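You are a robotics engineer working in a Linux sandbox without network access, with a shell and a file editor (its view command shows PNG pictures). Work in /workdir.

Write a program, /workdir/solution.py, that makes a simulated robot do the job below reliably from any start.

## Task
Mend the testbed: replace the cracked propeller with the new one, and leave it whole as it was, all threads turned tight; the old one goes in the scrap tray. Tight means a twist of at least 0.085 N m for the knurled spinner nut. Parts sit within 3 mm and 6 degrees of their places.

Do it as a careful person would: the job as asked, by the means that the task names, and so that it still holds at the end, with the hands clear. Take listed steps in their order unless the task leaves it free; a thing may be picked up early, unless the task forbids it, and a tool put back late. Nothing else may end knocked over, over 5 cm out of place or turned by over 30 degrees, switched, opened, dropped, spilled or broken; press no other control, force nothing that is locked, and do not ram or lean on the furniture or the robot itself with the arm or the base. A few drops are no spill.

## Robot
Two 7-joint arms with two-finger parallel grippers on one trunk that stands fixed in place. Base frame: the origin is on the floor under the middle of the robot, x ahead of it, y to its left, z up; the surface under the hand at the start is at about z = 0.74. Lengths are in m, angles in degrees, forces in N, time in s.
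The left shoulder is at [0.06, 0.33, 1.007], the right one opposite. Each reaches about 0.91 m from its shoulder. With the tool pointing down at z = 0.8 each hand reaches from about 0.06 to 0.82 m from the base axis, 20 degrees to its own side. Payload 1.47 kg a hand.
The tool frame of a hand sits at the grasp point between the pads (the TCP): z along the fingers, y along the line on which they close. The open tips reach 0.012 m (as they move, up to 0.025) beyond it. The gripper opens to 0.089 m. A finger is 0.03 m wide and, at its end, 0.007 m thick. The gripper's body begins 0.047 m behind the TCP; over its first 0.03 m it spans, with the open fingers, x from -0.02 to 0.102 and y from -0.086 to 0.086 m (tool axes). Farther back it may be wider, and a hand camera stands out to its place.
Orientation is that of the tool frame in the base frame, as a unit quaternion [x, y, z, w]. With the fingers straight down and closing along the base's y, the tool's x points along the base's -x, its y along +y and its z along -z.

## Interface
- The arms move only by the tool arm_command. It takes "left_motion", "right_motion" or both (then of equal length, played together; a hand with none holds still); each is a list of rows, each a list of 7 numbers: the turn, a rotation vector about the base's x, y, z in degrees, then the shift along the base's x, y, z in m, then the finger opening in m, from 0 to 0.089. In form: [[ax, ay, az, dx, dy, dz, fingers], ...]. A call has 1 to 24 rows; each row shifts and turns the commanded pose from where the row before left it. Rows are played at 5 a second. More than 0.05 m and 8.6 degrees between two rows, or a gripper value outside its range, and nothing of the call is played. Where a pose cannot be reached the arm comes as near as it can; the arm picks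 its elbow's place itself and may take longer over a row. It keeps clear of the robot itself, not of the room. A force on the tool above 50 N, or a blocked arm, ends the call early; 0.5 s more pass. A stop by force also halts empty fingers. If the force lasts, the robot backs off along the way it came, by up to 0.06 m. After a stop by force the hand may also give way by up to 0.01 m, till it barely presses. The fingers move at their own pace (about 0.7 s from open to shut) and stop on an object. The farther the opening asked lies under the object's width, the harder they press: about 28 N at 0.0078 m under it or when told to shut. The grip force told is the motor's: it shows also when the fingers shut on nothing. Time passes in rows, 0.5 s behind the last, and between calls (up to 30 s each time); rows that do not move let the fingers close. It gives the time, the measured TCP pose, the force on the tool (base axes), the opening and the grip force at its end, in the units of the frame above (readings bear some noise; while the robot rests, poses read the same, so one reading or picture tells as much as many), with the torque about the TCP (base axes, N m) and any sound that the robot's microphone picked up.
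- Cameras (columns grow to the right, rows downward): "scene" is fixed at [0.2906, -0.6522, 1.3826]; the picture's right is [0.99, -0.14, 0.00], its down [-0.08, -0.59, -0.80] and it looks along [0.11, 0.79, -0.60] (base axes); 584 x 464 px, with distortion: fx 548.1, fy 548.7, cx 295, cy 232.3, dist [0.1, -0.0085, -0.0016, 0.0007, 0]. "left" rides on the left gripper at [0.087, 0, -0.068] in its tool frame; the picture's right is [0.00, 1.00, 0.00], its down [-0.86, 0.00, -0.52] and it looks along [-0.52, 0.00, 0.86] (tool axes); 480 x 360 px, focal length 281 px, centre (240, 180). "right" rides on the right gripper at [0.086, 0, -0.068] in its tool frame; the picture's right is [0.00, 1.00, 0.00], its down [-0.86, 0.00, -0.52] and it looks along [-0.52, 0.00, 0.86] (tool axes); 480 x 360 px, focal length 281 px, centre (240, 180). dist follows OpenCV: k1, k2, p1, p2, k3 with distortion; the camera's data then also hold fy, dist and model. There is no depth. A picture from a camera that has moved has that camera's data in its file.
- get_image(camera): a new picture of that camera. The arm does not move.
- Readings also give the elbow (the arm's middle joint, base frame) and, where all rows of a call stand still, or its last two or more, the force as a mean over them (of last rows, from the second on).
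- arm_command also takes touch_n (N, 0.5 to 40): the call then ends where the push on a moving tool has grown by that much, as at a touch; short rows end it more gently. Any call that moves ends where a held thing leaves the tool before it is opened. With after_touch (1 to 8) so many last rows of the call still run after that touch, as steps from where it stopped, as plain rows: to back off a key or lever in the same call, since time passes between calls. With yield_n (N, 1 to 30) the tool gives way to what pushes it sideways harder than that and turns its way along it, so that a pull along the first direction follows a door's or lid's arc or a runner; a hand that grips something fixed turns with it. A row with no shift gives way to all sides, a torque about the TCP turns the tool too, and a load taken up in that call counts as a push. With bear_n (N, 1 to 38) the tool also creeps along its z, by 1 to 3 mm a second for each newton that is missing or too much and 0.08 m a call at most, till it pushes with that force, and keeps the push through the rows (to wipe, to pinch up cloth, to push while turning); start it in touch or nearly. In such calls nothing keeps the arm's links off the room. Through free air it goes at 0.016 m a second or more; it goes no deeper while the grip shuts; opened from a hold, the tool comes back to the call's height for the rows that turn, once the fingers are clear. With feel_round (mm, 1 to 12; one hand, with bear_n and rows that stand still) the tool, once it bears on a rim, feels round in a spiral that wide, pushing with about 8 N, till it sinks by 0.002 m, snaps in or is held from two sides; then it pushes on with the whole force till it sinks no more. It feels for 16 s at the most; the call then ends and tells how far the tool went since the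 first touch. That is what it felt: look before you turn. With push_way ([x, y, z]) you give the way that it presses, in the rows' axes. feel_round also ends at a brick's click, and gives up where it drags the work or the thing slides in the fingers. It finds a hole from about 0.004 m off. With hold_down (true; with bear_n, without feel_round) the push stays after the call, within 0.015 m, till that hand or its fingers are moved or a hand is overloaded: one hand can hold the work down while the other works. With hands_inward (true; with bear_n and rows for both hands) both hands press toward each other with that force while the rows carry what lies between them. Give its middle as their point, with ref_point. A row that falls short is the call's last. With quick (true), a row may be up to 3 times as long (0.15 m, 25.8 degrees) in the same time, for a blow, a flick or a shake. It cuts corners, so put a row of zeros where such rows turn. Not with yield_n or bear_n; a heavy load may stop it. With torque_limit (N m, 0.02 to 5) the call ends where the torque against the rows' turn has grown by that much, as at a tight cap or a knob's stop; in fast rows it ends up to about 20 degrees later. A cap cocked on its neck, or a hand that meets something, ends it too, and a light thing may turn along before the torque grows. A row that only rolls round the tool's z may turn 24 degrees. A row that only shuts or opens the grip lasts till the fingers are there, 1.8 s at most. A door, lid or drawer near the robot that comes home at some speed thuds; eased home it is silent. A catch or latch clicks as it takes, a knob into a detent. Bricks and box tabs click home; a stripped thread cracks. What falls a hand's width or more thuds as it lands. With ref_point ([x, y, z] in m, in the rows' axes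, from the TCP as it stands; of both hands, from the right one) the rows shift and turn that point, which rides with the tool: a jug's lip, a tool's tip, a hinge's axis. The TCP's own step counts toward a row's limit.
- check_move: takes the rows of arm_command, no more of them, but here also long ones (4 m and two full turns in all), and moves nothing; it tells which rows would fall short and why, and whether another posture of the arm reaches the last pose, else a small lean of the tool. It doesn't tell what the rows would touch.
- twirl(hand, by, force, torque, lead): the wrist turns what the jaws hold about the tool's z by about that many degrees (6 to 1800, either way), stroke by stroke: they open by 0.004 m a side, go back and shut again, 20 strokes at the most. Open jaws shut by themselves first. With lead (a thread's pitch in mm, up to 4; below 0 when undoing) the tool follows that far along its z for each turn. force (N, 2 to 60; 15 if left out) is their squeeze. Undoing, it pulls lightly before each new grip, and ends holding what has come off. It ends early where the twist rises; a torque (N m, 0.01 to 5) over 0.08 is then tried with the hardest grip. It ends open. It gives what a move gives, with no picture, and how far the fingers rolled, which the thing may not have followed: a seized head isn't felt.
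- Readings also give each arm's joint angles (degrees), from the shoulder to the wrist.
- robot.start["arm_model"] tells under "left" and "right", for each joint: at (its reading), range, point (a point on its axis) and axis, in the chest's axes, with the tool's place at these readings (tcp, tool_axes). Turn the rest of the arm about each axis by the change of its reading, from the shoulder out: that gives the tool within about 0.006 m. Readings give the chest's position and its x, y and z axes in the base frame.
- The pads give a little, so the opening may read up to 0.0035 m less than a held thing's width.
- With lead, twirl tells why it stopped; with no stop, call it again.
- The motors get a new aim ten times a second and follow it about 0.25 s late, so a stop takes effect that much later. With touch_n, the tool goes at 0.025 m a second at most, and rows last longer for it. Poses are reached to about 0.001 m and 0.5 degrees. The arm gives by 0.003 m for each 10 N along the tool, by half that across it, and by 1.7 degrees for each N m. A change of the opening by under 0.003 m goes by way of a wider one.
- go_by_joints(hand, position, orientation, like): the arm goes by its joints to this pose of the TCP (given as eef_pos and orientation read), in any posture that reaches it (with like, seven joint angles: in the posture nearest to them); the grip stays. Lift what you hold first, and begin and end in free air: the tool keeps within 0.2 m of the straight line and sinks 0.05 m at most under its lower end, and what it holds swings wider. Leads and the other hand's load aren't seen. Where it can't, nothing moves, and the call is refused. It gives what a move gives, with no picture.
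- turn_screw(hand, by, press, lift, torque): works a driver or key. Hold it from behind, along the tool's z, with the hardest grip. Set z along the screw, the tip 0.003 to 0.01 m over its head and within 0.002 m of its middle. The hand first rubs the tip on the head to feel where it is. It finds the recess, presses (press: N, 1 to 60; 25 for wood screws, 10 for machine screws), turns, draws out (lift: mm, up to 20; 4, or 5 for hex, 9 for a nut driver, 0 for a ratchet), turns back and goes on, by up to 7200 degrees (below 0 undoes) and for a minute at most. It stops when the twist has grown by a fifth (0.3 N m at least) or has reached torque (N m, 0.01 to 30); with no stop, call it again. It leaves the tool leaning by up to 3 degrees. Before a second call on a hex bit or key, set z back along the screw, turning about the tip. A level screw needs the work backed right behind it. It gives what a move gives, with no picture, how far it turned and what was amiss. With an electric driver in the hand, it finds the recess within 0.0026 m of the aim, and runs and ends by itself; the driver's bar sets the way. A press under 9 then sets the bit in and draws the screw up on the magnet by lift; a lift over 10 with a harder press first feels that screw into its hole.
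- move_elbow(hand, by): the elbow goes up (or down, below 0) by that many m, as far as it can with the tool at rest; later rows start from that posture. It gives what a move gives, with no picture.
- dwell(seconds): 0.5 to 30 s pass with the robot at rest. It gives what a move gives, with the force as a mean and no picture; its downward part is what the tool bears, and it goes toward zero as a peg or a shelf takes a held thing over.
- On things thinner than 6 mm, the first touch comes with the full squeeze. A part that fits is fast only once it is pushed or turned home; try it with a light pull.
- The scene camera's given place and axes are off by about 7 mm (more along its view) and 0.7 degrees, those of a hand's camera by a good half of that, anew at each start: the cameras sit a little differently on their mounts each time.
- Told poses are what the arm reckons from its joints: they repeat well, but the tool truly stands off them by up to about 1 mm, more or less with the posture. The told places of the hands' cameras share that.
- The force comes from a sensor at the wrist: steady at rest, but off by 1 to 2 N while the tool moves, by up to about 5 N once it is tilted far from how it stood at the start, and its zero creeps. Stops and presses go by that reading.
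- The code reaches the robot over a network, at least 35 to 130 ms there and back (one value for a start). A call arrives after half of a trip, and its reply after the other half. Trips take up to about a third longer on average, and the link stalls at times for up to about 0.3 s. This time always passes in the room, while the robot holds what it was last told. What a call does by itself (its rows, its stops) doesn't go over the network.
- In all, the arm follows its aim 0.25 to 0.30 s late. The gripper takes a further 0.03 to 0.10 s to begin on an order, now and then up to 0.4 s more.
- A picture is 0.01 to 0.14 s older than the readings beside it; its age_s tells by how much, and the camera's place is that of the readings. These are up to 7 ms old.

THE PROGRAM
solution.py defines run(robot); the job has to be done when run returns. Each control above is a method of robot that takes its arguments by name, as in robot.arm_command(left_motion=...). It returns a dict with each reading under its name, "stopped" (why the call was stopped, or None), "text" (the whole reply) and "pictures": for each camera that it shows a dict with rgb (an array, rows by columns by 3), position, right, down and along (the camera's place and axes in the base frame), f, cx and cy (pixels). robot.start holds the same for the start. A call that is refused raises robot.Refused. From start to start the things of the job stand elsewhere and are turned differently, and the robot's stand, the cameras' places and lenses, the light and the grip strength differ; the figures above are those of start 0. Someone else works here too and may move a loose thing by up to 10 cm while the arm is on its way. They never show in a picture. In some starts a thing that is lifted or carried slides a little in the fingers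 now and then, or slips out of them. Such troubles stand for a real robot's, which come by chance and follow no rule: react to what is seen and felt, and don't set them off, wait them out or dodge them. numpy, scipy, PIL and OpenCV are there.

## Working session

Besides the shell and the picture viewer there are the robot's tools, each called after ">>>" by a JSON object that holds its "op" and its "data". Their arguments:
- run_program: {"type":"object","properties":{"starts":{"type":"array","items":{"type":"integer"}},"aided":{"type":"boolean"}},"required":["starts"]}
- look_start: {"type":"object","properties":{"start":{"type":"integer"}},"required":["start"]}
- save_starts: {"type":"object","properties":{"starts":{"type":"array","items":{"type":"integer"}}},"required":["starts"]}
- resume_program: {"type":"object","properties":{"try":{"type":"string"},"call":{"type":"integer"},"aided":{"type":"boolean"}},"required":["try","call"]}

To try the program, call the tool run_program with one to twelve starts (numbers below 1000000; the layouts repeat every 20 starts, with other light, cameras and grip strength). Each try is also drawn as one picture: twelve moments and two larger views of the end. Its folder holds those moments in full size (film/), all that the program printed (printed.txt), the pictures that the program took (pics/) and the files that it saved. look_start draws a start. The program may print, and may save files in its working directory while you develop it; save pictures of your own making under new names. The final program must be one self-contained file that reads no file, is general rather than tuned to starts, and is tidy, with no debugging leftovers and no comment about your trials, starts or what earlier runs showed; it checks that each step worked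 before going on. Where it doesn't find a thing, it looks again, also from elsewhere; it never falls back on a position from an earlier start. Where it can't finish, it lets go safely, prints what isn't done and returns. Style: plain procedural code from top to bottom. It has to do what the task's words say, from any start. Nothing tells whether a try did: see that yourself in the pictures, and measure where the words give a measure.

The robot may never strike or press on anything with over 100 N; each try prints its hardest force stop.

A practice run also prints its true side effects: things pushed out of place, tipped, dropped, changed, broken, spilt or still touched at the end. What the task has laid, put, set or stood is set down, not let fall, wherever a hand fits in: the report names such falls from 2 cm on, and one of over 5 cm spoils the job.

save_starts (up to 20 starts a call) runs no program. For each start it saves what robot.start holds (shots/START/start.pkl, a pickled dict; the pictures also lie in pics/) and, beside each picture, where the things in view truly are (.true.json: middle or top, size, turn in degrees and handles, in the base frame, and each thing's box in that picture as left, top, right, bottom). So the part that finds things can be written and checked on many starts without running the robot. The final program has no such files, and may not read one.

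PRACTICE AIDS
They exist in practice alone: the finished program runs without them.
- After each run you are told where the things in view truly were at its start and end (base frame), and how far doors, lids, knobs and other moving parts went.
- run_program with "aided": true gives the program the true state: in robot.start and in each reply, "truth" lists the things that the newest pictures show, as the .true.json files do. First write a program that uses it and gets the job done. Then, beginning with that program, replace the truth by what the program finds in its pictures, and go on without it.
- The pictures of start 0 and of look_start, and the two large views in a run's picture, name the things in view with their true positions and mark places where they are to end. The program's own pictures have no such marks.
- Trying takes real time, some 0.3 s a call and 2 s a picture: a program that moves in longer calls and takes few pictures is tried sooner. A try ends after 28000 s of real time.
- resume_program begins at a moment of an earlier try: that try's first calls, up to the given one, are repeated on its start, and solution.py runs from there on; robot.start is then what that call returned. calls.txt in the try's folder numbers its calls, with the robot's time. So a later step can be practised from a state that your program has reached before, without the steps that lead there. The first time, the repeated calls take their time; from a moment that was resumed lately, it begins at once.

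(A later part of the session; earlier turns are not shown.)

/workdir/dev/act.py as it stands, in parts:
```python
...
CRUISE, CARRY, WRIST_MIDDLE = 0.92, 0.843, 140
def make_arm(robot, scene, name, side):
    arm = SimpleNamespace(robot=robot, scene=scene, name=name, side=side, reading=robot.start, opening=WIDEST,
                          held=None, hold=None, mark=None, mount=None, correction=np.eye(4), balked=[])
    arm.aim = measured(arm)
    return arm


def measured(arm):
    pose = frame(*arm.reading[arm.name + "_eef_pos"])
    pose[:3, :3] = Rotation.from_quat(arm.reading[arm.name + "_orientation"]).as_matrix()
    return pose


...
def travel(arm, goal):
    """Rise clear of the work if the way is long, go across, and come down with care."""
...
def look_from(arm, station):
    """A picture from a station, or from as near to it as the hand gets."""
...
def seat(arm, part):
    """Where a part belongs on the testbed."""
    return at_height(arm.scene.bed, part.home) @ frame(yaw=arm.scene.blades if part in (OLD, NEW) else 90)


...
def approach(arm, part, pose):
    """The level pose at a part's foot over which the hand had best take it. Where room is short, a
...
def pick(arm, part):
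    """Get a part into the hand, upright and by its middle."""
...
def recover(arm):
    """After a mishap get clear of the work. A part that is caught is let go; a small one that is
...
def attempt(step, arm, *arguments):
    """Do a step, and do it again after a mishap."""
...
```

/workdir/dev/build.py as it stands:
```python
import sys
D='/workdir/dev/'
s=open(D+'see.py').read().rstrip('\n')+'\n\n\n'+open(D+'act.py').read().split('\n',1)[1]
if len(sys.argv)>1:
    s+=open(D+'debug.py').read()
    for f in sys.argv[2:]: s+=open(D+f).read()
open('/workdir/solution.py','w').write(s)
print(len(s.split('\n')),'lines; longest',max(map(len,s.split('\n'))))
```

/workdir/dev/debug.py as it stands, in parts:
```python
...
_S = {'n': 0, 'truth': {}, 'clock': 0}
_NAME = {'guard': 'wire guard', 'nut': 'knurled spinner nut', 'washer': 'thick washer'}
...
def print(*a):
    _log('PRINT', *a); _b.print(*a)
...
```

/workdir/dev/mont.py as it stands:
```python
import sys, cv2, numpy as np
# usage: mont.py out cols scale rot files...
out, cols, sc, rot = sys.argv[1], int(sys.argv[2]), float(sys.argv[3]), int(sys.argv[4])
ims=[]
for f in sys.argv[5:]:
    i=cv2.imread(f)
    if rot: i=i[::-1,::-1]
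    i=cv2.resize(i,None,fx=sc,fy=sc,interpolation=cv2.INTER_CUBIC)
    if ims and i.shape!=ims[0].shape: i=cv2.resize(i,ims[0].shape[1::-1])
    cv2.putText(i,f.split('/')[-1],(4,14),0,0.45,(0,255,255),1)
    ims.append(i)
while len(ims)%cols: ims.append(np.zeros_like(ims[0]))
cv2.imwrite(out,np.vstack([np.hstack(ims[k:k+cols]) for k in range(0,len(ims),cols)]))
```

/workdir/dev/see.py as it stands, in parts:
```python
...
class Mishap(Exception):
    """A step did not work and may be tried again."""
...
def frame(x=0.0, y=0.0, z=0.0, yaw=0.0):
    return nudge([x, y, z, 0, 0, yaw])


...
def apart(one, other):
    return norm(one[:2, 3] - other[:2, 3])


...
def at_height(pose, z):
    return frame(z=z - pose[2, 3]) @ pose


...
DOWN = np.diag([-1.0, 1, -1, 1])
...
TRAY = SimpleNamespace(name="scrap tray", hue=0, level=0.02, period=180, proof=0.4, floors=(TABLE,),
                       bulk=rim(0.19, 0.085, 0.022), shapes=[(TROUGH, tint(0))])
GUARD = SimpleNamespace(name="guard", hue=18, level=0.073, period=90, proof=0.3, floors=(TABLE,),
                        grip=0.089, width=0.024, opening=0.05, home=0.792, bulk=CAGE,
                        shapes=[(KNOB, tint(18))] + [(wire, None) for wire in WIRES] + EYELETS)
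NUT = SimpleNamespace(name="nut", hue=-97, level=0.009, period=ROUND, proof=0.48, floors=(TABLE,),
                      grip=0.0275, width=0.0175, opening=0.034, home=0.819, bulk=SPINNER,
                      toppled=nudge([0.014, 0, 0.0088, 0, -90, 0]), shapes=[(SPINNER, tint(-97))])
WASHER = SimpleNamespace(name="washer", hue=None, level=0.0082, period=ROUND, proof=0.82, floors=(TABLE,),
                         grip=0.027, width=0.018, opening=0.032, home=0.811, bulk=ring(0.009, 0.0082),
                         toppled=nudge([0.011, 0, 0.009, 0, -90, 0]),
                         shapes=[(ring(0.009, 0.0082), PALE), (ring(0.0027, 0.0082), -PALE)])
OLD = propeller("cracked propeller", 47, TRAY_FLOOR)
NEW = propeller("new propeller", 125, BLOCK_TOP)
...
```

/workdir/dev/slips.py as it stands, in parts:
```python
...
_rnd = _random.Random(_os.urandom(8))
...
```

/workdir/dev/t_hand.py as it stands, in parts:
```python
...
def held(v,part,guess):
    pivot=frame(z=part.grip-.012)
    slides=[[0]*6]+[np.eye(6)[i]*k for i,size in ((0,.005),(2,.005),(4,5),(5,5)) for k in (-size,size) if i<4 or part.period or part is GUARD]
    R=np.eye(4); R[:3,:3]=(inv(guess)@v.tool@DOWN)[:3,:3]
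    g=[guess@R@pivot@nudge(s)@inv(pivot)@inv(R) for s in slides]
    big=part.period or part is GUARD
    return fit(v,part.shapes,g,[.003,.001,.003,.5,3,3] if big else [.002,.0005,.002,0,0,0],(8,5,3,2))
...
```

View /workdir/m.png

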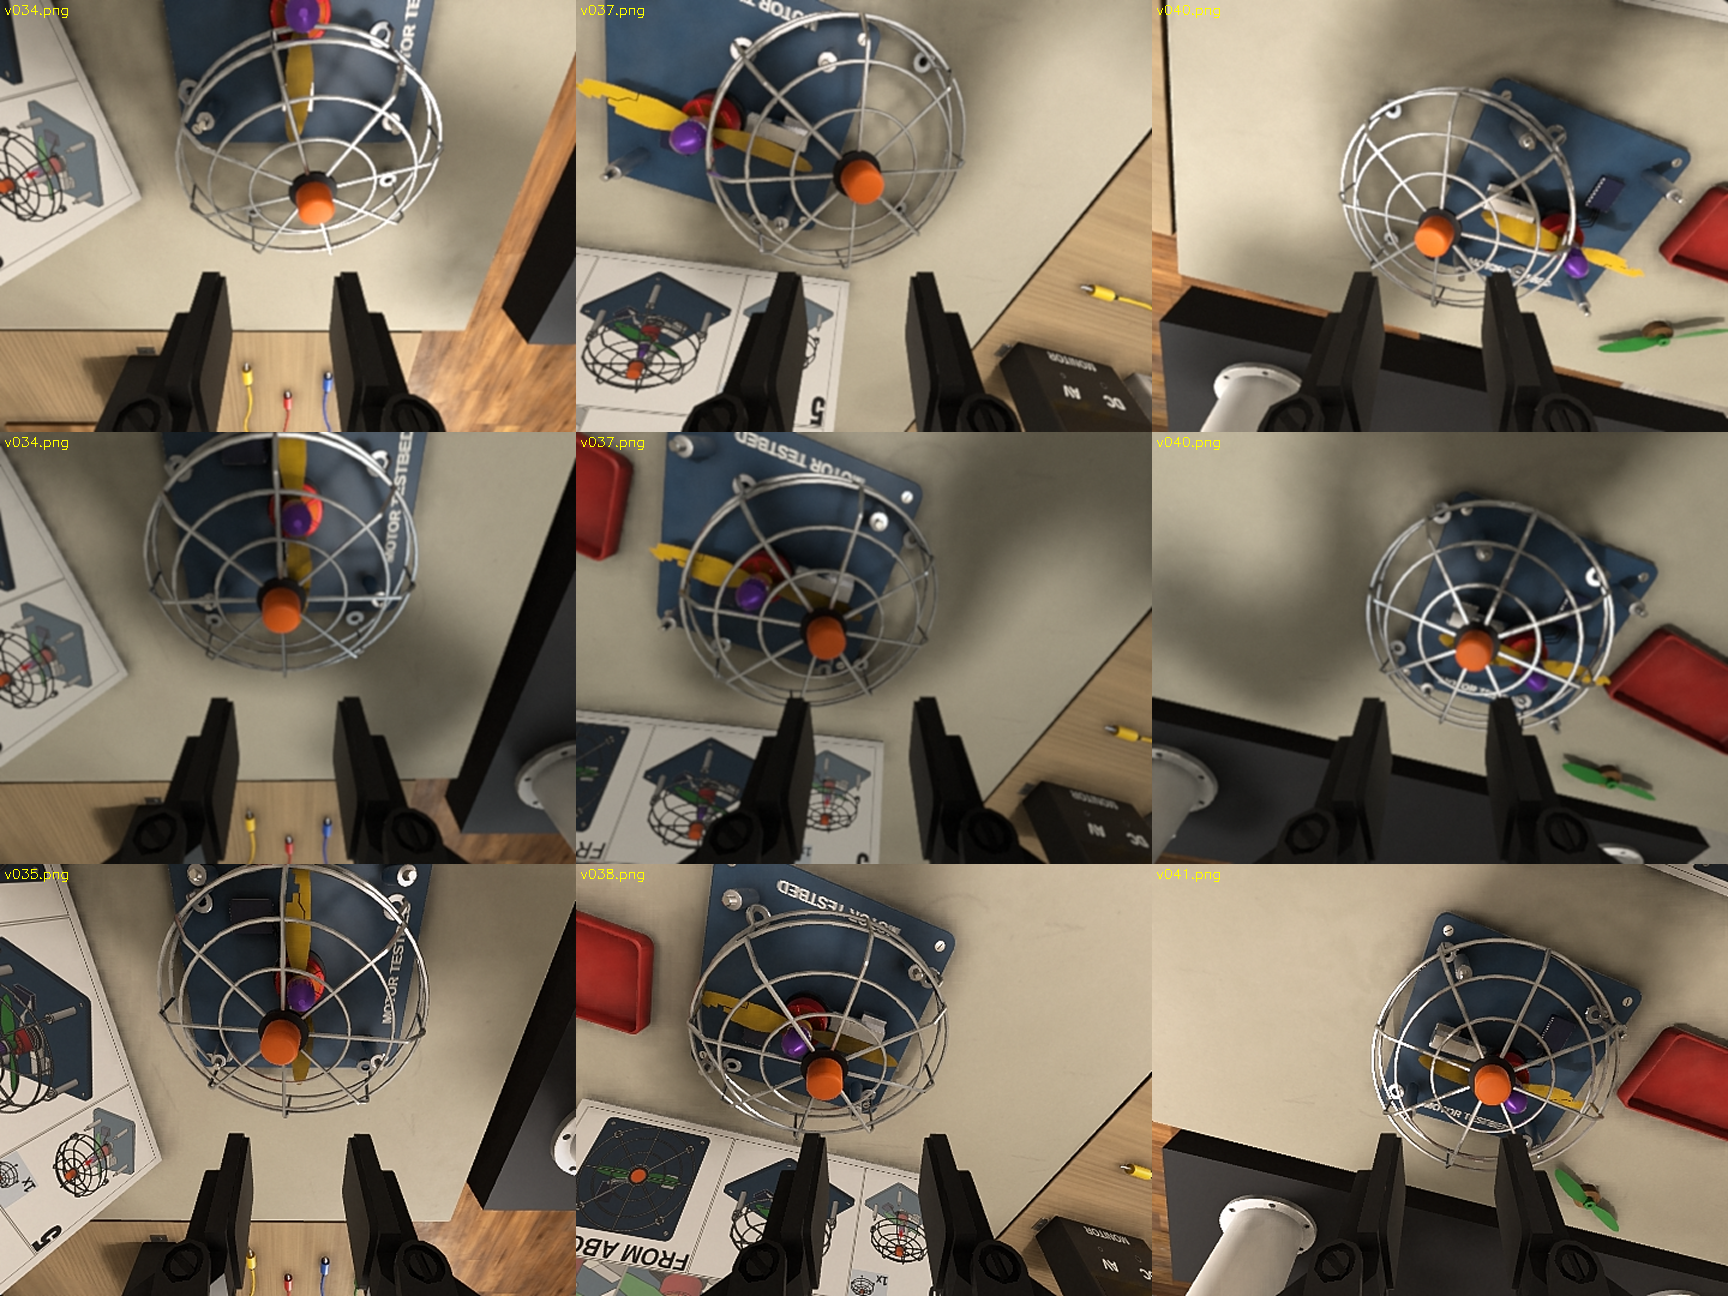

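```bash
cd /workdir/dev; cat > drop_prop.py <<'E'

# drop the new propeller again and again along its carry, as long as it can be picked up
_call3 = call
def call(arm, control, **kw):
    key = arm.name + '_motion'
    if control == 'arm_command' and arm.held and _S.get('at') is not None and 'touch_n' not in kw and 'bear_n' not in kw:
        rows = kw[key]
        for k, r in enumerate(rows):
            _S['carry'] += norm(r[3:5])
            if _S['carry'] > _S['at']:
                _S['at'] = None
                loose = r[:6] + [arm.held.width + 0.003]
                _call3(arm, control, **{key: rows[:min(k, 22)] + [loose, loose]})
                m = measured(arm)
                print('DROP', arm.held.name, 'at', (inv(arm.scene.bed) @ m @ arm.hold)[:3, 3] * 1000)
                part, arm.held = arm.held, None
                recover(arm)
                for yaw in (90, 20, 160):
                    look_from(arm, frame(*m[:2, 3], 0.94, arm.side * yaw) @ frame(x=-0.03) @ DOWN)
                t = _S['truth'][_NAME.get(part.name, part.name)]
                print('LANDED', (np.array(t['centre']) - arm.scene.bed[:3, 3]) * 1000, 'yaw', t['yaw'], 'tilt', t['tilt'], _S['view'])
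                arm.scene.places[part.name] = frame(*t['centre'][:2], t['foot_top_z'][0], t['yaw'])
                _S['tilt'] = t['tilt']
                raise Mishap('dropped')
    return _call3(arm, control, **kw)
def _run(robot):
    scene = SimpleNamespace(bed=None, blades=-90, places={}, rests={}, guard_spots=[])
    left, right = make_arm(robot, scene, "left", 1), make_arm(robot, scene, "right", -1)
    attempt(withdraw, right)
    scene.bed = attempt(find_testbed, left)
    attempt(calibrate, left)
    scene.places = {part.name: seat(left, part) for part in (GUARD, NUT, WASHER, OLD)}
    scene.guard_spots = attempt(free_spots, left, scene.bed @ frame(0.02, 0.215), 0.098)
    scene.rests[GUARD.name] = scene.guard_spots[0]
    attempt(take_off, left, GUARD)
    attempt(withdraw, left)
    attempt(calibrate, right)
    home = approach(right, NEW, attempt(locate, right, NEW))
    tray = approach(right, TRAY, attempt(locate, right, TRAY))
    for n in range(4):
        try:
            pick(right, NEW)
        except Mishap as e:
            print('cannot pick', e); break
        start, goal = (home, seat(right, NEW)) if _rnd.random() < 0.5 else (seat(right, NEW), tray)
        travel(right, at_height(start, CARRY) @ inv(right.hold))
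        _S['carry'], _S['at'] = 0, _rnd.uniform(0.07 if goal is tray else 0, apart(start, goal) - (0 if goal is tray else 0.03))
        try:
            travel(right, at_height(goal, CARRY) @ inv(right.hold))
        except Mishap: pass
        if _S.get('tilt', 0) > 4: break
E
cat > args.py <<'E'
_LEFT = {}; _RATE = {}
E
python3 build.py debug slips.py drop_prop.py args.py
```

```text
1135 lines; longest 309
```

>>> {"op": "run_program", "data": {"starts": [0,2,3,5,6,7,9,10,11,12,13,14], "aided": true}}

```text
start 0: the program ran to its end; ended at 147 s after 95 calls; force stops 0; side effects: none; picture: runs/027_start0/film.png
truly, at the start (base frame, m): new propeller middle [0.355, -0.116, 0.756], turned -57.0 degrees; thick washer middle [0.463, 0.1, 0.815], turned -90.0 degrees; wire guard middle [0.463, 0.1, 0.833], turned -90.0 degrees; knurled spinner nut middle [0.463, 0.1, 0.83], turned -90.0 degrees; cracked propeller middle [0.463, 0.1, 0.806], turned -90.0 degrees; scrap top [0.498, -0.13, 0.744], turned -90.0 degrees; propeller block middle [0.355, -0.116, 0.748], turned -57.0 degrees; scrap tray middle [0.498, -0.13, 0.751], turned -90.0 degrees; motor carton middle [0.388, -0.34, 0.75], turned -84.0 degrees
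truly, at the end (base frame, m): new propeller middle [0.491, -0.08, 0.757], turned -89.0 degrees; thick washer middle [0.463, 0.1, 0.815], turned -90.0 degrees; wire guard middle [0.483, 0.315, 0.781], turned -89.0 degrees; knurled spinner nut middle [0.463, 0.1, 0.83], turned -90.0 degrees; cracked propeller middle [0.463, 0.1, 0.806], turned -90.0 degrees; scrap top [0.498, -0.13, 0.744], turned -90.0 degrees; scrap tray middle [0.498, -0.13, 0.751], turned -90.0 degrees; propeller block middle [0.355, -0.116, 0.748], turned -57.0 degrees; testbed leaflet middle [0.743, 0.063, 0.873], turned -79.0 degrees; motor carton middle [0.388, -0.34, 0.75], turned -84.0 degrees; green plug middle [0.36, 0.57, 0.746], turned -180.0 degrees; blue plug middle [0.415, 0.537, 0.746], turned -180.0 degrees; red plug middle [0.47, 0.582, 0.746], turned -180.0 degrees; yellow plug middle [0.525, 0.52, 0.746], turned -180.0 degrees; teal mailer left inner wall middle [0.399, -0.449, 0.741], turned to -0.0 degrees (shut 90.0, open 0.0)
truly, parts that move: teal mailer left wall top turns from 90 (shut) to 0 (open) degrees: -0 at the start, -0 to -0 on the way, -0 at the end; teal mailer left inner wall turns from 90 (shut) to 0 (open) degrees: -0 at the start, -0 to -0 on the way, -0 at the end; teal mailer left outer wall turns from 90 (shut) to 0 (open) degrees: -0 at the start, -0 to -0 on the way, -0 at the end; teal mailer left back ear turns from 90 (shut) to 0 (open) degrees: 0 at the start, 0 to 0 on the way, 0 at the end; teal mailer left lid wing turns from 90 (shut) to 0 (open) degrees: 0 at the start, 0 to 0 on the way, 0 at the end
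DROP new propeller at [  28.9 -196.3  103.8]
LANDED [  27.9 -180.4   17. ] yaw -89.0 tilt 18 v095

start 2: the program ran to its end; ended at 138 s after 93 calls; force stops 0; side effects: none; picture: runs/027_start2/film.png
truly, at the start (base frame, m): new propeller middle [0.396, -0.163, 0.756], turned -106.0 degrees; thick washer middle [0.463, 0.05, 0.815], turned -90.0 degrees; wire guard middle [0.463, 0.05, 0.833], turned -90.0 degrees; knurled spinner nut middle [0.463, 0.05, 0.83], turned -90.0 degrees; cracked propeller middle [0.463, 0.05, 0.806], turned -90.0 degrees; scrap top [0.498, -0.18, 0.744], turned -90.0 degrees; propeller block middle [0.396, -0.163, 0.748], turned -106.0 degrees; scrap tray middle [0.498, -0.18, 0.751], turned -90.0 degrees; motor carton middle [0.388, -0.39, 0.75], turned -84.0 degrees
truly, at the end (base frame, m): new propeller middle [0.43, -0.087, 0.747], turned -127.0 degrees; thick washer middle [0.463, 0.05, 0.815], turned -90.0 degrees; wire guard middle [0.483, 0.264, 0.781], turned -90.0 degrees; knurled spinner nut middle [0.463, 0.05, 0.83], turned -90.0 degrees; cracked propeller middle [0.463, 0.05, 0.806], turned -90.0 degrees; scrap top [0.498, -0.18, 0.744], turned -90.0 degrees; propeller block middle [0.396, -0.163, 0.748], turned -106.0 degrees; scrap tray middle [0.498, -0.18, 0.751], turned -90.0 degrees; testbed leaflet middle [0.773, 0.066, 0.873], turned -97.0 degrees; blue plug middle [0.415, 0.487, 0.746], turned 180.0 degrees; red plug middle [0.47, 0.532, 0.746], turned 180.0 degrees; motor carton middle [0.388, -0.39, 0.75], turned -84.0 degrees; yellow plug middle [0.525, 0.47, 0.746], turned 180.0 degrees
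truly, parts that move: teal mailer left inner wall turns from 90 (shut) to 0 (open) degrees: -0 at the start, -0 to -0 on the way, -0 at the end; teal mailer left wall top turns from 90 (shut) to 0 (open) degrees: -0 at the start, -0 to -0 on the way, -0 at the end; teal mailer left outer wall turns from 90 (shut) to 0 (open) degrees: -0 at the start, -0 to -0 on the way, -0 at the end; teal mailer left back ear turns from 90 (shut) to 0 (open) degrees: 0 at the start, 0 to 0 on the way, 0 at the end; teal mailer left lid wing turns from 90 (shut) to 0 (open) degrees: 0 at the start, 0 to 0 on the way, 0 at the end
DROP new propeller at [ -34.9 -112.7  103.2]
LANDED [ -33.1 -137.5    7. ] yaw -127.0 tilt 8 v093

start 3: the program ran to its end; ended at 135 s after 94 calls; force stops 0; side effects: none; picture: runs/027_start3/film.png
truly, at the start (base frame, m): new propeller middle [0.327, -0.001, 0.756], turned -102.0 degrees; thick washer middle [0.413, 0.2, 0.815], turned -90.0 degrees; wire guard middle [0.413, 0.2, 0.833], turned -90.0 degrees; knurled spinner nut middle [0.413, 0.2, 0.83], turned -90.0 degrees; cracked propeller middle [0.413, 0.2, 0.806], turned -90.0 degrees; scrap top [0.448, -0.03, 0.744], turned -90.0 degrees; scrap tray middle [0.448, -0.03, 0.751], turned -90.0 degrees; propeller block middle [0.327, -0.001, 0.748], turned -102.0 degrees; testbed leaflet middle [0.696, 0.223, 0.873], turned -70.0 degrees; motor carton middle [0.338, -0.24, 0.75], turned -84.0 degrees
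truly, at the end (base frame, m): new propeller middle [0.371, 0.08, 0.749], turned -104.0 degrees; thick washer middle [0.413, 0.2, 0.815], turned -90.0 degrees; wire guard middle [0.433, 0.416, 0.781], turned -90.0 degrees; knurled spinner nut middle [0.413, 0.2, 0.83], turned -90.0 degrees; cracked propeller middle [0.413, 0.2, 0.806], turned -90.0 degrees; scrap top [0.448, -0.03, 0.744], turned -90.0 degrees; propeller block middle [0.327, -0.001, 0.748], turned -102.0 degrees; scrap tray middle [0.448, -0.03, 0.751], turned -90.0 degrees; testbed leaflet middle [0.696, 0.223, 0.873], turned -70.0 degrees; blue plug middle [0.365, 0.637, 0.746], turned -180.0 degrees; motor carton middle [0.338, -0.24, 0.75], turned -84.0 degrees; yellow plug middle [0.475, 0.62, 0.746], turned -180.0 degrees; red plug middle [0.42, 0.682, 0.746], turned -180.0 degrees
truly, parts that move: teal mailer front wall turns from 90 (shut) to 0 (open) degrees: 0 at the start, 0 to 0 on the way, 0 at the end; teal mailer left front ear turns from 90 (shut) to 0 (open) degrees: -0 at the start, -0 to -0 on the way, -0 at the end; teal mailer left outer wall turns from 90 (shut) to 0 (open) degrees: -0 at the start, -0 to -0 on the way, -0 at the end; teal mailer left wall top turns from 90 (shut) to 0 (open) degrees: -0 at the start, -0 to -0 on the way, -0 at the end; teal mailer left inner wall turns from 90 (shut) to 0 (open) degrees: -0 at the start, -0 to -0 on the way, -0 at the end; teal mailer left back ear turns from 90 (shut) to 0 (open) degrees: 0 at the start, 0 to 0 on the way, 0 at the end; teal mailer back wall turns from 90 (shut) to 0 (open) degrees: -0 at the start, -0 to -0 on the way, -0 at the end; teal mailer right outer wall turns from 90 (shut) to 0 (open) degrees: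 -0 at the start, -0 to -0 on the way, -0 at the end
DROP new propeller at [ -45.8 -106.8  102.8]
LANDED [ -41.7 -121.     9. ] yaw -104.0 tilt 20 v094

start 5: the program ran to its end; ended at 147 s after 96 calls; force stops 0; side effects: none; picture: runs/027_start5/film.png
truly, at the start (base frame, m): new propeller middle [0.396, -0.169, 0.756], turned -123.0 degrees; thick washer middle [0.513, 0.05, 0.815], turned -90.0 degrees; wire guard middle [0.513, 0.05, 0.833], turned -90.0 degrees; knurled spinner nut middle [0.513, 0.05, 0.83], turned -90.0 degrees; cracked propeller middle [0.513, 0.05, 0.806], turned -90.0 degrees; scrap top [0.548, -0.18, 0.744], turned -90.0 degrees; propeller block middle [0.396, -0.169, 0.748], turned -123.0 degrees; scrap tray middle [0.548, -0.18, 0.751], turned -90.0 degrees; motor carton middle [0.438, -0.39, 0.75], turned -84.0 degrees; teal mailer left inner wall middle [0.449, -0.499, 0.741], turned to -0.0 degrees (shut 90.0, open 0.0)
truly, at the end (base frame, m): new propeller middle [0.507, -0.064, 0.761], turned -75.0 degrees; thick washer middle [0.513, 0.05, 0.815], turned -90.0 degrees; wire guard middle [0.532, 0.265, 0.781], turned -90.0 degrees; knurled spinner nut middle [0.513, 0.05, 0.83], turned -90.0 degrees; cracked propeller middle [0.513, 0.05, 0.806], turned -90.0 degrees; scrap top [0.548, -0.18, 0.744], turned -90.0 degrees; scrap tray middle [0.548, -0.18, 0.751], turned -90.0 degrees; propeller block middle [0.395, -0.169, 0.748], turned -123.0 degrees; testbed leaflet middle [0.804, 0.014, 0.873], turned -99.0 degrees; blue plug middle [0.465, 0.487, 0.746], turned -180.0 degrees; motor carton middle [0.438, -0.39, 0.75], turned -84.0 degrees; red plug middle [0.52, 0.532, 0.746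], turned -180.0 degrees; yellow plug middle [0.575, 0.47, 0.746], turned -180.0 degrees
truly, parts that move: teal mailer left inner wall turns from 90 (shut) to 0 (open) degrees: -0 at the start, -0 to -0 on the way, -0 at the end; teal mailer left wall top turns from 90 (shut) to 0 (open) degrees: -0 at the start, -0 to -0 on the way, -0 at the end; teal mailer left outer wall turns from 90 (shut) to 0 (open) degrees: -0 at the start, -0 to -0 on the way, -0 at the end; teal mailer left back ear turns from 90 (shut) to 0 (open) degrees: 0 at the start, 0 to 0 on the way, 0 at the end
DROP new propeller at [  19.7 -126.5  102.3]
LANDED [  -6.8 -114.5   21. ] yaw -75.0 tilt 24 v096

start 6: the program ran to its end; ended at 142 s after 96 calls; force stops 0; side effects: none; picture: runs/027_start6/film.png
truly, at the start (base frame, m): new propeller middle [0.377, -0.058, 0.756], turned -110.0 degrees; thick washer middle [0.513, 0.15, 0.815], turned -90.0 degrees; wire guard middle [0.513, 0.15, 0.833], turned -90.0 degrees; knurled spinner nut middle [0.513, 0.15, 0.83], turned -90.0 degrees; cracked propeller middle [0.513, 0.15, 0.806], turned -90.0 degrees; scrap top [0.548, -0.08, 0.744], turned -90.0 degrees; propeller block middle [0.377, -0.058, 0.748], turned -110.0 degrees; scrap tray middle [0.548, -0.08, 0.751], turned -90.0 degrees; motor carton middle [0.438, -0.29, 0.75], turned -84.0 degrees
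truly, at the end (base frame, m): new propeller middle [0.544, -0.037, 0.756], turned -75.0 degrees; thick washer middle [0.513, 0.15, 0.815], turned -90.0 degrees; wire guard middle [0.533, 0.365, 0.781], turned -90.0 degrees; knurled spinner nut middle [0.513, 0.15, 0.83], turned -90.0 degrees; cracked propeller middle [0.513, 0.15, 0.806], turned -90.0 degrees; scrap top [0.548, -0.08, 0.744], turned -90.0 degrees; scrap tray middle [0.548, -0.08, 0.751], turned -90.0 degrees; propeller block middle [0.377, -0.058, 0.748], turned -110.0 degrees; testbed leaflet middle [0.757, 0.198, 0.873], turned -82.0 degrees; motor carton middle [0.438, -0.29, 0.75], turned -84.0 degrees; green plug middle [0.41, 0.62, 0.746], turned -180.0 degrees; blue plug middle [0.465, 0.587, 0.746], turned -180.0 degrees; teal mailer left inner wall middle [0.449, -0.399, 0.741], turned to -0.0 degrees (shut 90.0, open 0.0); red plug middle [0.52, 0.632, 0.746], turned -180.0 degrees
truly, parts that move: teal mailer left front ear turns from 90 (shut) to 0 (open) degrees: -0 at the start, -0 to -0 on the way, -0 at the end; teal mailer left outer wall turns from 90 (shut) to 0 (open) degrees: -0 at the start, -0 to -0 on the way, -0 at the end; teal mailer left wall top turns from 90 (shut) to 0 (open) degrees: -0 at the start, -0 to -0 on the way, -0 at the end; teal mailer left inner wall turns from 90 (shut) to 0 (open) degrees: -0 at the start, -0 to -0 on the way, -0 at the end; teal mailer left back ear turns from 90 (shut) to 0 (open) degrees: 0 at the start, 0 to 0 on the way, 0 at the end; teal mailer back wall turns from 90 (shut) to 0 (open) degrees: -0 at the start, -0 to -0 on the way, -0 at the end
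DROP new propeller at [  32.6 -206.   103. ]
LANDED [  31.4 -186.5   16. ] yaw -75.0 tilt 17 v096

start 7: the program ran to its end; ended at 174 s after 122 calls; force stops 0; side effects: none; picture: runs/027_start7/film.png
truly, at the start (base frame, m): new propeller middle [0.257, -0.208, 0.756], turned -98.0 degrees; thick washer middle [0.413, 0.0, 0.815], turned -90.0 degrees; wire guard middle [0.413, 0.0, 0.833], turned -90.0 degrees; knurled spinner nut middle [0.413, 0.0, 0.83], turned -90.0 degrees; cracked propeller middle [0.413, 0.0, 0.806], turned -90.0 degrees; scrap top [0.404, -0.219, 0.744], turned -99.0 degrees; scrap tray middle [0.404, -0.219, 0.751], turned -99.0 degrees; propeller block middle [0.257, -0.208, 0.748], turned -98.0 degrees
truly, at the end (base frame, m): new propeller middle [0.331, -0.128, 0.749], turned -83.0 degrees; thick washer middle [0.413, 0.0, 0.815], turned -90.0 degrees; wire guard middle [0.432, 0.215, 0.781], turned -90.0 degrees; knurled spinner nut middle [0.413, 0.0, 0.83], turned -90.0 degrees; cracked propeller middle [0.413, 0.0, 0.806], turned -90.0 degrees; scrap top [0.404, -0.219, 0.744], turned -99.0 degrees; scrap tray middle [0.404, -0.219, 0.751], turned -99.0 degrees; propeller block middle [0.257, -0.208, 0.748], turned -98.0 degrees; blue plug middle [0.365, 0.437, 0.746], turned 180.0 degrees; red plug middle [0.42, 0.482, 0.746], turned 180.0 degrees; motor carton middle [0.338, -0.44, 0.75], turned -84.0 degrees; yellow plug middle [0.475, 0.42, 0.746], turned 180.0 degrees; testbed leaflet middle [0.723, -0.02, 0.873], turned -78.0 degrees
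truly, parts that move: teal mailer left inner wall turns from 90 (shut) to 0 (open) degrees: -0 at the start, -0 to -0 on the way, -0 at the end; teal mailer left wall top turns from 90 (shut) to 0 (open) degrees: -0 at the start, -0 to -0 on the way, -0 at the end; teal mailer left front ear turns from 90 (shut) to 0 (open) degrees: -0 at the start, -0 to -0 on the way, -0 at the end; teal mailer left outer wall turns from 90 (shut) to 0 (open) degrees: -0 at the start, -0 to -0 on the way, -0 at the end; teal mailer left back ear turns from 90 (shut) to 0 (open) degrees: 0 at the start, 0 to 0 on the way, 0 at the end; teal mailer front wall turns from 90 (shut) to 0 (open) degrees: 0 at the start, 0 to 0 on the way, 0 at the end; teal mailer left lid wing turns from 90 (shut) to 0 (open) degrees: 0 at the start, 0 to 0 on the way, 0 at the end
DROP new propeller at [-106.  -142.7  103.2]
LANDED [-112.7 -154.     4. ] yaw -96.0 tilt 0 v093
DROP new propeller at [ -91.9 -124.1  102.6]
LANDED [ -81.7 -129.     9. ] yaw -83.0 tilt 162 v122

start 9: the program ran to its end; ended at 181 s after 117 calls; force stops 0; side effects: none; picture: runs/027_start9/film.png
truly, at the start (base frame, m): new propeller middle [0.436, -0.151, 0.756], turned -110.0 degrees; thick washer middle [0.513, 0.1, 0.815], turned -90.0 degrees; wire guard middle [0.513, 0.1, 0.833], turned -90.0 degrees; knurled spinner nut middle [0.513, 0.1, 0.83], turned -90.0 degrees; cracked propeller middle [0.513, 0.1, 0.806], turned -90.0 degrees; scrap top [0.548, -0.13, 0.744], turned -90.0 degrees; propeller block middle [0.436, -0.151, 0.748], turned -110.0 degrees; scrap tray middle [0.548, -0.13, 0.751], turned -90.0 degrees
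truly, at the end (base frame, m): new propeller middle [0.475, 0.043, 0.754], turned -23.0 degrees; thick washer middle [0.513, 0.1, 0.815], turned -90.0 degrees; wire guard middle [0.532, 0.316, 0.781], turned -89.0 degrees; knurled spinner nut middle [0.513, 0.1, 0.83], turned -90.0 degrees; cracked propeller middle [0.513, 0.1, 0.806], turned -90.0 degrees; scrap top [0.548, -0.13, 0.744], turned -90.0 degrees; scrap tray middle [0.548, -0.13, 0.751], turned -90.0 degrees; testbed leaflet middle [0.782, 0.01, 0.873], turned -81.0 degrees; propeller block middle [0.436, -0.151, 0.748], turned -110.0 degrees; blue plug middle [0.465, 0.537, 0.746], turned -180.0 degrees; red plug middle [0.52, 0.582, 0.746], turned -180.0 degrees; motor carton middle [0.438, -0.34, 0.75], turned -84.0 degrees; yellow plug middle [0.575, 0.52, 0.746], turned -180.0 degrees
truly, parts that move: teal mailer left front ear turns from 90 (shut) to 0 (open) degrees: -0 at the start, -0 to -0 on the way, -0 at the end; teal mailer left wall top turns from 90 (shut) to 0 (open) degrees: -0 at the start, -0 to -0 on the way, -0 at the end; teal mailer left inner wall turns from 90 (shut) to 0 (open) degrees: -0 at the start, -0 to -0 on the way, -0 at the end; teal mailer left outer wall turns from 90 (shut) to 0 (open) degrees: -0 at the start, -0 to -0 on the way, -0 at the end; teal mailer left back ear turns from 90 (shut) to 0 (open) degrees: 0 at the start, 0 to 0 on the way, 0 at the end; teal mailer back wall turns from 90 (shut) to 0 (open) degrees: -0 at the start, -0 to -0 on the way, -0 at the end
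Mishap: the guard has slipped out
DROP new propeller at [-17.2 -54.6 102.6]
LANDED [-38.3 -57.6  14. ] yaw -23.0 tilt 180 v117

start 10: the program ran to its end; ended at 184 s after 123 calls; force stops 0; side effects: none; picture: runs/027_start10/film.png
truly, at the start (base frame, m): new propeller middle [0.312, -0.153, 0.756], turned -102.0 degrees; thick washer middle [0.413, 0.1, 0.815], turned -90.0 degrees; wire guard middle [0.413, 0.1, 0.833], turned -90.0 degrees; knurled spinner nut middle [0.413, 0.1, 0.83], turned -90.0 degrees; cracked propeller middle [0.413, 0.1, 0.806], turned -90.0 degrees; scrap top [0.425, -0.119, 0.744], turned -80.0 degrees; scrap tray middle [0.425, -0.119, 0.751], turned -80.0 degrees; propeller block middle [0.312, -0.153, 0.748], turned -102.0 degrees; motor carton middle [0.338, -0.34, 0.75], turned -84.0 degrees
truly, at the end (base frame, m): new propeller middle [0.359, -0.021, 0.749], turned -119.0 degrees; thick washer middle [0.413, 0.1, 0.815], turned -89.0 degrees; wire guard middle [0.432, 0.316, 0.781], turned -90.0 degrees; knurled spinner nut middle [0.413, 0.1, 0.83], turned -90.0 degrees; cracked propeller middle [0.413, 0.1, 0.806], turned -89.0 degrees; scrap top [0.425, -0.119, 0.744], turned -80.0 degrees; scrap tray middle [0.425, -0.119, 0.751], turned -80.0 degrees; propeller block middle [0.312, -0.153, 0.748], turned -102.0 degrees; testbed leaflet middle [0.677, 0.16, 0.873], turned -98.0 degrees; blue plug middle [0.365, 0.537, 0.746], turned -180.0 degrees; motor carton middle [0.338, -0.34, 0.75], turned -84.0 degrees; red plug middle [0.42, 0.582, 0.746], turned -180.0 degrees; yellow plug middle [0.475, 0.52, 0.746], turned -180.0 degrees
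truly, parts that move: teal mailer left inner wall turns from 90 (shut) to 0 (open) degrees: -0 at the start, -0 to -0 on the way, -0 at the end; teal mailer left lid wing turns from 90 (shut) to 0 (open) degrees: 0 at the start, 0 to 0 on the way, 0 at the end; teal mailer left wall top turns from 90 (shut) to 0 (open) degrees: -0 at the start, -0 to -0 on the way, -0 at the end
DROP new propeller at [ -69.5 -176.6  103.3]
LANDED [-129.4 -198.3    4. ] yaw -9.0 tilt 0 v093
DROP new propeller at [   9.3 -151.4  103. ]
LANDED [ -54.4 -121.3    9. ] yaw -119.0 tilt 19 v123

start 11: the program ran to its end; ended at 150 s after 97 calls; force stops 0; side effects: ts cracked is still touched; picture: runs/027_start11/film.png
truly, at the start (base frame, m): new propeller middle [0.409, -0.209, 0.756], turned -79.0 degrees; thick washer middle [0.513, 0.05, 0.815], turned -90.0 degrees; wire guard middle [0.513, 0.05, 0.833], turned -90.0 degrees; knurled spinner nut middle [0.513, 0.05, 0.83], turned -90.0 degrees; cracked propeller middle [0.513, 0.05, 0.806], turned -90.0 degrees; scrap top [0.548, -0.18, 0.744], turned -90.0 degrees; propeller block middle [0.409, -0.209, 0.748], turned -79.0 degrees; scrap tray middle [0.548, -0.18, 0.751], turned -90.0 degrees; motor carton middle [0.438, -0.39, 0.75], turned -84.0 degrees
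truly, at the end (base frame, m): new propeller middle [0.482, -0.025, 0.754], turned -85.0 degrees; thick washer middle [0.513, 0.05, 0.815], turned -89.0 degrees; wire guard middle [0.532, 0.266, 0.781], turned -90.0 degrees; knurled spinner nut middle [0.513, 0.05, 0.83], turned -90.0 degrees; cracked propeller middle [0.513, 0.05, 0.807], turned -89.0 degrees; scrap top [0.548, -0.18, 0.744], turned -90.0 degrees; scrap tray middle [0.548, -0.18, 0.751], turned -90.0 degrees; propeller block middle [0.408, -0.209, 0.748], turned -79.0 degrees; testbed leaflet middle [0.833, 0.038, 0.873], turned -93.0 degrees; motor carton middle [0.438, -0.39, 0.75], turned -84.0 degrees; blue plug middle [0.465, 0.487, 0.746], turned -180.0 degrees; red plug middle [0.52, 0.532, 0.746], turned -180.0 degrees; yellow plug middle [0.575, 0.47, 0.746], turned -180.0 degrees
truly, parts that move: teal mailer left inner wall turns from 90 (shut) to 0 (open) degrees: -0 at the start, -0 to -0 on the way, -0 at the end; teal mailer left wall top turns from 90 (shut) to 0 (open) degrees: -0 at the start, -0 to -0 on the way, -0 at the end; teal mailer left outer wall turns from 90 (shut) to 0 (open) degrees: -0 at the start, -0 to -0 on the way, -0 at the end; teal mailer left back ear turns from 90 (shut) to 0 (open) degrees: 0 at the start, 0 to 0 on the way, 0 at the end
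DROP new propeller at [-22.1 -54.9 102.4]
LANDED [-30.8 -75.7  14. ] yaw -85.0 tilt 0 v094
cannot pick the right hand did not get there: out of reach

start 12: the program ran to its end; ended at 147 s after 97 calls; force stops 0; side effects: none; picture: runs/027_start12/film.png
truly, at the start (base frame, m): new propeller middle [0.36, -0.041, 0.756], turned -82.0 degrees; thick washer middle [0.513, 0.05, 0.815], turned -90.0 degrees; wire guard middle [0.513, 0.05, 0.833], turned -90.0 degrees; knurled spinner nut middle [0.513, 0.05, 0.83], turned -90.0 degrees; cracked propeller middle [0.513, 0.05, 0.806], turned -90.0 degrees; scrap top [0.548, -0.18, 0.744], turned -90.0 degrees; propeller block middle [0.36, -0.041, 0.748], turned -82.0 degrees; scrap tray middle [0.548, -0.18, 0.751], turned -90.0 degrees
truly, at the end (base frame, m): new propeller middle [0.519, -0.098, 0.761], turned -84.0 degrees; thick washer middle [0.513, 0.05, 0.815], turned -90.0 degrees; wire guard middle [0.533, 0.265, 0.781], turned -90.0 degrees; knurled spinner nut middle [0.513, 0.05, 0.83], turned -90.0 degrees; cracked propeller middle [0.513, 0.05, 0.806], turned -90.0 degrees; scrap top [0.548, -0.18, 0.744], turned -90.0 degrees; scrap tray middle [0.548, -0.18, 0.751], turned -90.0 degrees; propeller block middle [0.36, -0.041, 0.748], turned -82.0 degrees; testbed leaflet middle [0.823, -0.001, 0.873], turned -108.0 degrees; motor carton middle [0.438, -0.39, 0.75], turned -84.0 degrees; blue plug middle [0.465, 0.487, 0.746], turned 180.0 degrees; red plug middle [0.52, 0.532, 0.746], turned 180.0 degrees; yellow plug middle [0.575, 0.47, 0.746], turned 180.0 degrees
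truly, parts that move: teal mailer left front ear turns from 90 (shut) to 0 (open) degrees: -0 at the start, -0 to -0 on the way, -0 at the end; teal mailer left inner wall turns from 90 (shut) to 0 (open) degrees: -0 at the start, -0 to -0 on the way, -0 at the end; teal mailer left wall top turns from 90 (shut) to 0 (open) degrees: -0 at the start, -0 to -0 on the way, -0 at the end; teal mailer left outer wall turns from 90 (shut) to 0 (open) degrees: -0 at the start, -0 to -0 on the way, -0 at the end; teal mailer front wall turns from 90 (shut) to 0 (open) degrees: 0 at the start, 0 to 0 on the way, 0 at the end; teal mailer left back ear turns from 90 (shut) to 0 (open) degrees: 0 at the start, 0 to 0 on the way, 0 at the end
DROP new propeller at [  25.1 -162.   102.5]
LANDED [   6.5 -148.3   21. ] yaw -84.0 tilt 147 v097

start 13: the program ran to its end; ended at 186 s after 126 calls; force stops 0; side effects: none; picture: runs/027_start13/film.png
truly, at the start (base frame, m): new propeller middle [0.266, -0.04, 0.756], turned -118.0 degrees; thick washer middle [0.413, 0.15, 0.815], turned -90.0 degrees; wire guard middle [0.413, 0.15, 0.833], turned -90.0 degrees; knurled spinner nut middle [0.413, 0.15, 0.83], turned -90.0 degrees; cracked propeller middle [0.413, 0.15, 0.806], turned -90.0 degrees; scrap top [0.448, -0.08, 0.744], turned -90.0 degrees; testbed leaflet middle [0.679, 0.169, 0.873], turned -86.0 degrees; yellow plug middle [0.475, 0.57, 0.746], turned 180.0 degrees; scrap tray middle [0.448, -0.08, 0.751], turned -90.0 degrees; propeller block middle [0.266, -0.04, 0.748], turned -118.0 degrees; blue plug middle [0.365, 0.587, 0.746], turned 180.0 degrees; red plug middle [0.42, 0.632, 0.746], turned 180.0 degrees; green plug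 middle [0.31, 0.62, 0.746], turned 180.0 degrees; motor carton middle [0.338, -0.29, 0.75], turned -84.0 degrees
truly, at the end (base frame, m): new propeller middle [0.315, 0.017, 0.748], turned -109.0 degrees; thick washer middle [0.413, 0.15, 0.815], turned -90.0 degrees; wire guard middle [0.432, 0.367, 0.781], turned -90.0 degrees; knurled spinner nut middle [0.413, 0.15, 0.83], turned -90.0 degrees; cracked propeller middle [0.413, 0.15, 0.806], turned -90.0 degrees; scrap top [0.448, -0.08, 0.744], turned -90.0 degrees; propeller block middle [0.265, -0.04, 0.748], turned -119.0 degrees; scrap tray middle [0.448, -0.08, 0.751], turned -90.0 degrees; blue plug middle [0.365, 0.587, 0.746], turned 180.0 degrees; testbed leaflet middle [0.679, 0.169, 0.873], turned -86.0 degrees; green plug middle [0.31, 0.62, 0.746], turned 180.0 degrees; motor carton middle [0.338, -0.29, 0.75], turned -84.0 degrees; red plug middle [0.42, 0.632, 0.746], turned 180.0 degrees; yellow plug middle [0.475, 0.57, 0.746], turned 180.0 degrees
truly, parts that move: teal mailer left wall top turns from 90 (shut) to 0 (open) degrees: -0 at the start, -0 to -0 on the way, -0 at the end; teal mailer left inner wall turns from 90 (shut) to 0 (open) degrees: -0 at the start, -0 to -0 on the way, -0 at the end; teal mailer left lid wing turns from 90 (shut) to 0 (open) degrees: 0 at the start, 0 to 0 on the way, 0 at the end; teal mailer left outer wall turns from 90 (shut) to 0 (open) degrees: -0 at the start, -0 to -0 on the way, -0 at the end
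DROP new propeller at [  38. -241.  103.]
LANDED [  28.2 -222.1    8. ] yaw -88.0 tilt 0 v096
DROP new propeller at [ -90.3 -117.7  102.7]
LANDED [ -97.8 -133.1    8. ] yaw -109.0 tilt 18 v126

start 14: the program ran to its end; ended at 148 s after 102 calls; force stops 0; side effects: none; picture: runs/027_start14/film.png
truly, at the start (base frame, m): new propeller middle [0.244, -0.087, 0.756], turned -97.0 degrees; thick washer middle [0.413, 0.1, 0.815], turned -90.0 degrees; wire guard middle [0.413, 0.1, 0.833], turned -90.0 degrees; knurled spinner nut middle [0.413, 0.1, 0.83], turned -90.0 degrees; cracked propeller middle [0.413, 0.1, 0.806], turned -90.0 degrees; scrap top [0.448, -0.13, 0.744], turned -90.0 degrees; scrap tray middle [0.448, -0.13, 0.751], turned -90.0 degrees; propeller block middle [0.244, -0.087, 0.748], turned -97.0 degrees; testbed leaflet middle [0.681, -0.003, 0.873], turned -80.0 degrees; motor carton middle [0.338, -0.34, 0.75], turned -84.0 degrees
truly, at the end (base frame, m): new propeller middle [0.224, -0.111, 0.744], turned -74.0 degrees; thick washer middle [0.413, 0.1, 0.815], turned -90.0 degrees; wire guard middle [0.434, 0.315, 0.781], turned -90.0 degrees; knurled spinner nut middle [0.413, 0.1, 0.83], turned -90.0 degrees; cracked propeller middle [0.413, 0.1, 0.806], turned -90.0 degrees; scrap top [0.448, -0.13, 0.744], turned -90.0 degrees; propeller block middle [0.244, -0.092, 0.748], turned -97.0 degrees; scrap tray middle [0.448, -0.13, 0.751], turned -90.0 degrees; green plug middle [0.31, 0.57, 0.746], turned 180.0 degrees; blue plug middle [0.365, 0.537, 0.746], turned 180.0 degrees; red plug middle [0.42, 0.582, 0.746], turned 180.0 degrees; yellow plug middle [0.475, 0.52, 0.746], turned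 180.0 degrees
truly, parts that move: teal mailer left inner wall turns from 90 (shut) to 0 (open) degrees: -0 at the start, -0 to -0 on the way, -0 at the end; teal mailer left wall top turns from 90 (shut) to 0 (open) degrees: -0 at the start, -0 to -0 on the way, -0 at the end
DROP new propeller at [-154.2 -171.1  102.9]
LANDED [-188.2 -211.3    4. ] yaw -74.0 tilt 0 v094
cannot pick the fingers do not get down to the new propeller
```

```bash
cd /workdir/runs; grep -n -B6 -A6 "guard has slipped" 027_start9/out.txt | cut -c1-200; for f in 01[89]*/out.txt 02[0-2]*/out.txt; do grep -H "left the tool\|slipped" $f | cut -c1-200; done
```

```text
8-  19.4 #17 grasp left guard
9-  24.0    axis v021 (0.5125 0.0997 0.7400 y-0.2 t0.0) q 0.47
10-  24.0    find v021 guard (0.5123 0.0994 0.7923 y89.8 t0.4) err [-0.7 -0.6  0.3] y-0.2 q 0.66 1.7s
11-  30.3    hand v025 guard d [-0.5  0.3 -0.1] [-0.3 -0.2  0.1] q 0.54 (0.5122 0.0993 0.7921 y89.8 t0.6) err [-0.8 -0.7  0.1] y-0.2
12-  34.1 #27 set_down left 
13-  43.9    #30 arm_command [0.5307, 0.3135, 0.8577] w 0.014 F [0.1, 0.2, 0.0] ['stopped in row 15 (left hand): the held thing left the tool; the commanded pose is now the measured one'] 
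14:  43.9 PRINT Mishap: the guard has slipped out
15-  43.9 #30 recover left
16-  51.3 #33 grasp left guard
17-  51.3 #33 search left guard 
18-  55.3    find v037 guard (0.5518 0.3139 0.7397 y88.3 t0.5) err [ 0.8 -0.1 -0.3] y-0.7 q 0.53 2.2s
19-  64.5    find v041 guard (0.5515 0.3131 0.7407 y88.5 t0.4) err [ 0.5 -0.9  0.7] y-0.5 q 0.60 1.6s
20-  70.7    hand v045 guard d [-0.4 -0.1 -0.3] [-0.2 -0.3  0.1] q 0.50 (0.5514 0.3128 0.7404 y88.5 t0.3) err [ 0.4 -1.2  0.4] y-0.5
019_start4/out.txt: 238.9    #61 arm_command [0.2716, 0.0894, 0.8822] w 0.0076 F [0.1, 0.0, -0.3] ["left joints allow a turn about the tool's z of: [40.0, -350.0]", 'stopped in row 4 (left hand): the 
019_start4/out.txt: 238.9 PRINT Mishap: the nut has slipped out
022_start1/out.txt: 465.1    #197 arm_command [0.2382, 0.1803, 0.8707] w 0.0081 F [-0.5, 0.0, -0.3] ['stopped in row 8 (left hand): the held thing left the tool; the commanded pose is now the measured
022_start1/out.txt: 465.1 PRINT Mishap: the washer has slipped out
022_start1/out.txt: 495.7    #216 arm_command [0.2382, 0.1805, 0.8425] w 0.0084 F [-0.6, 0.1, 0.5] ['stopped in row 7 (left hand): the held thing left the tool; the commanded pose is now the measured 
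022_start1/out.txt: 495.7 PRINT Mishap: the washer has slipped out
022_start8/out.txt: 487.2    #223 arm_command [0.3206, 0.1469, 0.8695] w 0.0082 F [0.3, -0.3, -0.1] ['stopped in row 7 (left hand): the held thing left the tool; the commanded pose is now the measured
022_start8/out.txt: 487.2 PRINT Mishap: the nut has slipped out
```

```bash
cd /workdir; python3 dev/mont.py m.png 4 0.95 0 $(for s in 0 2 3 5 6 7 9 10 12 13 11 14; do ls runs/027_start$s/v*.png | tail -3 | head -1; done)
```

```text
(no output)
```

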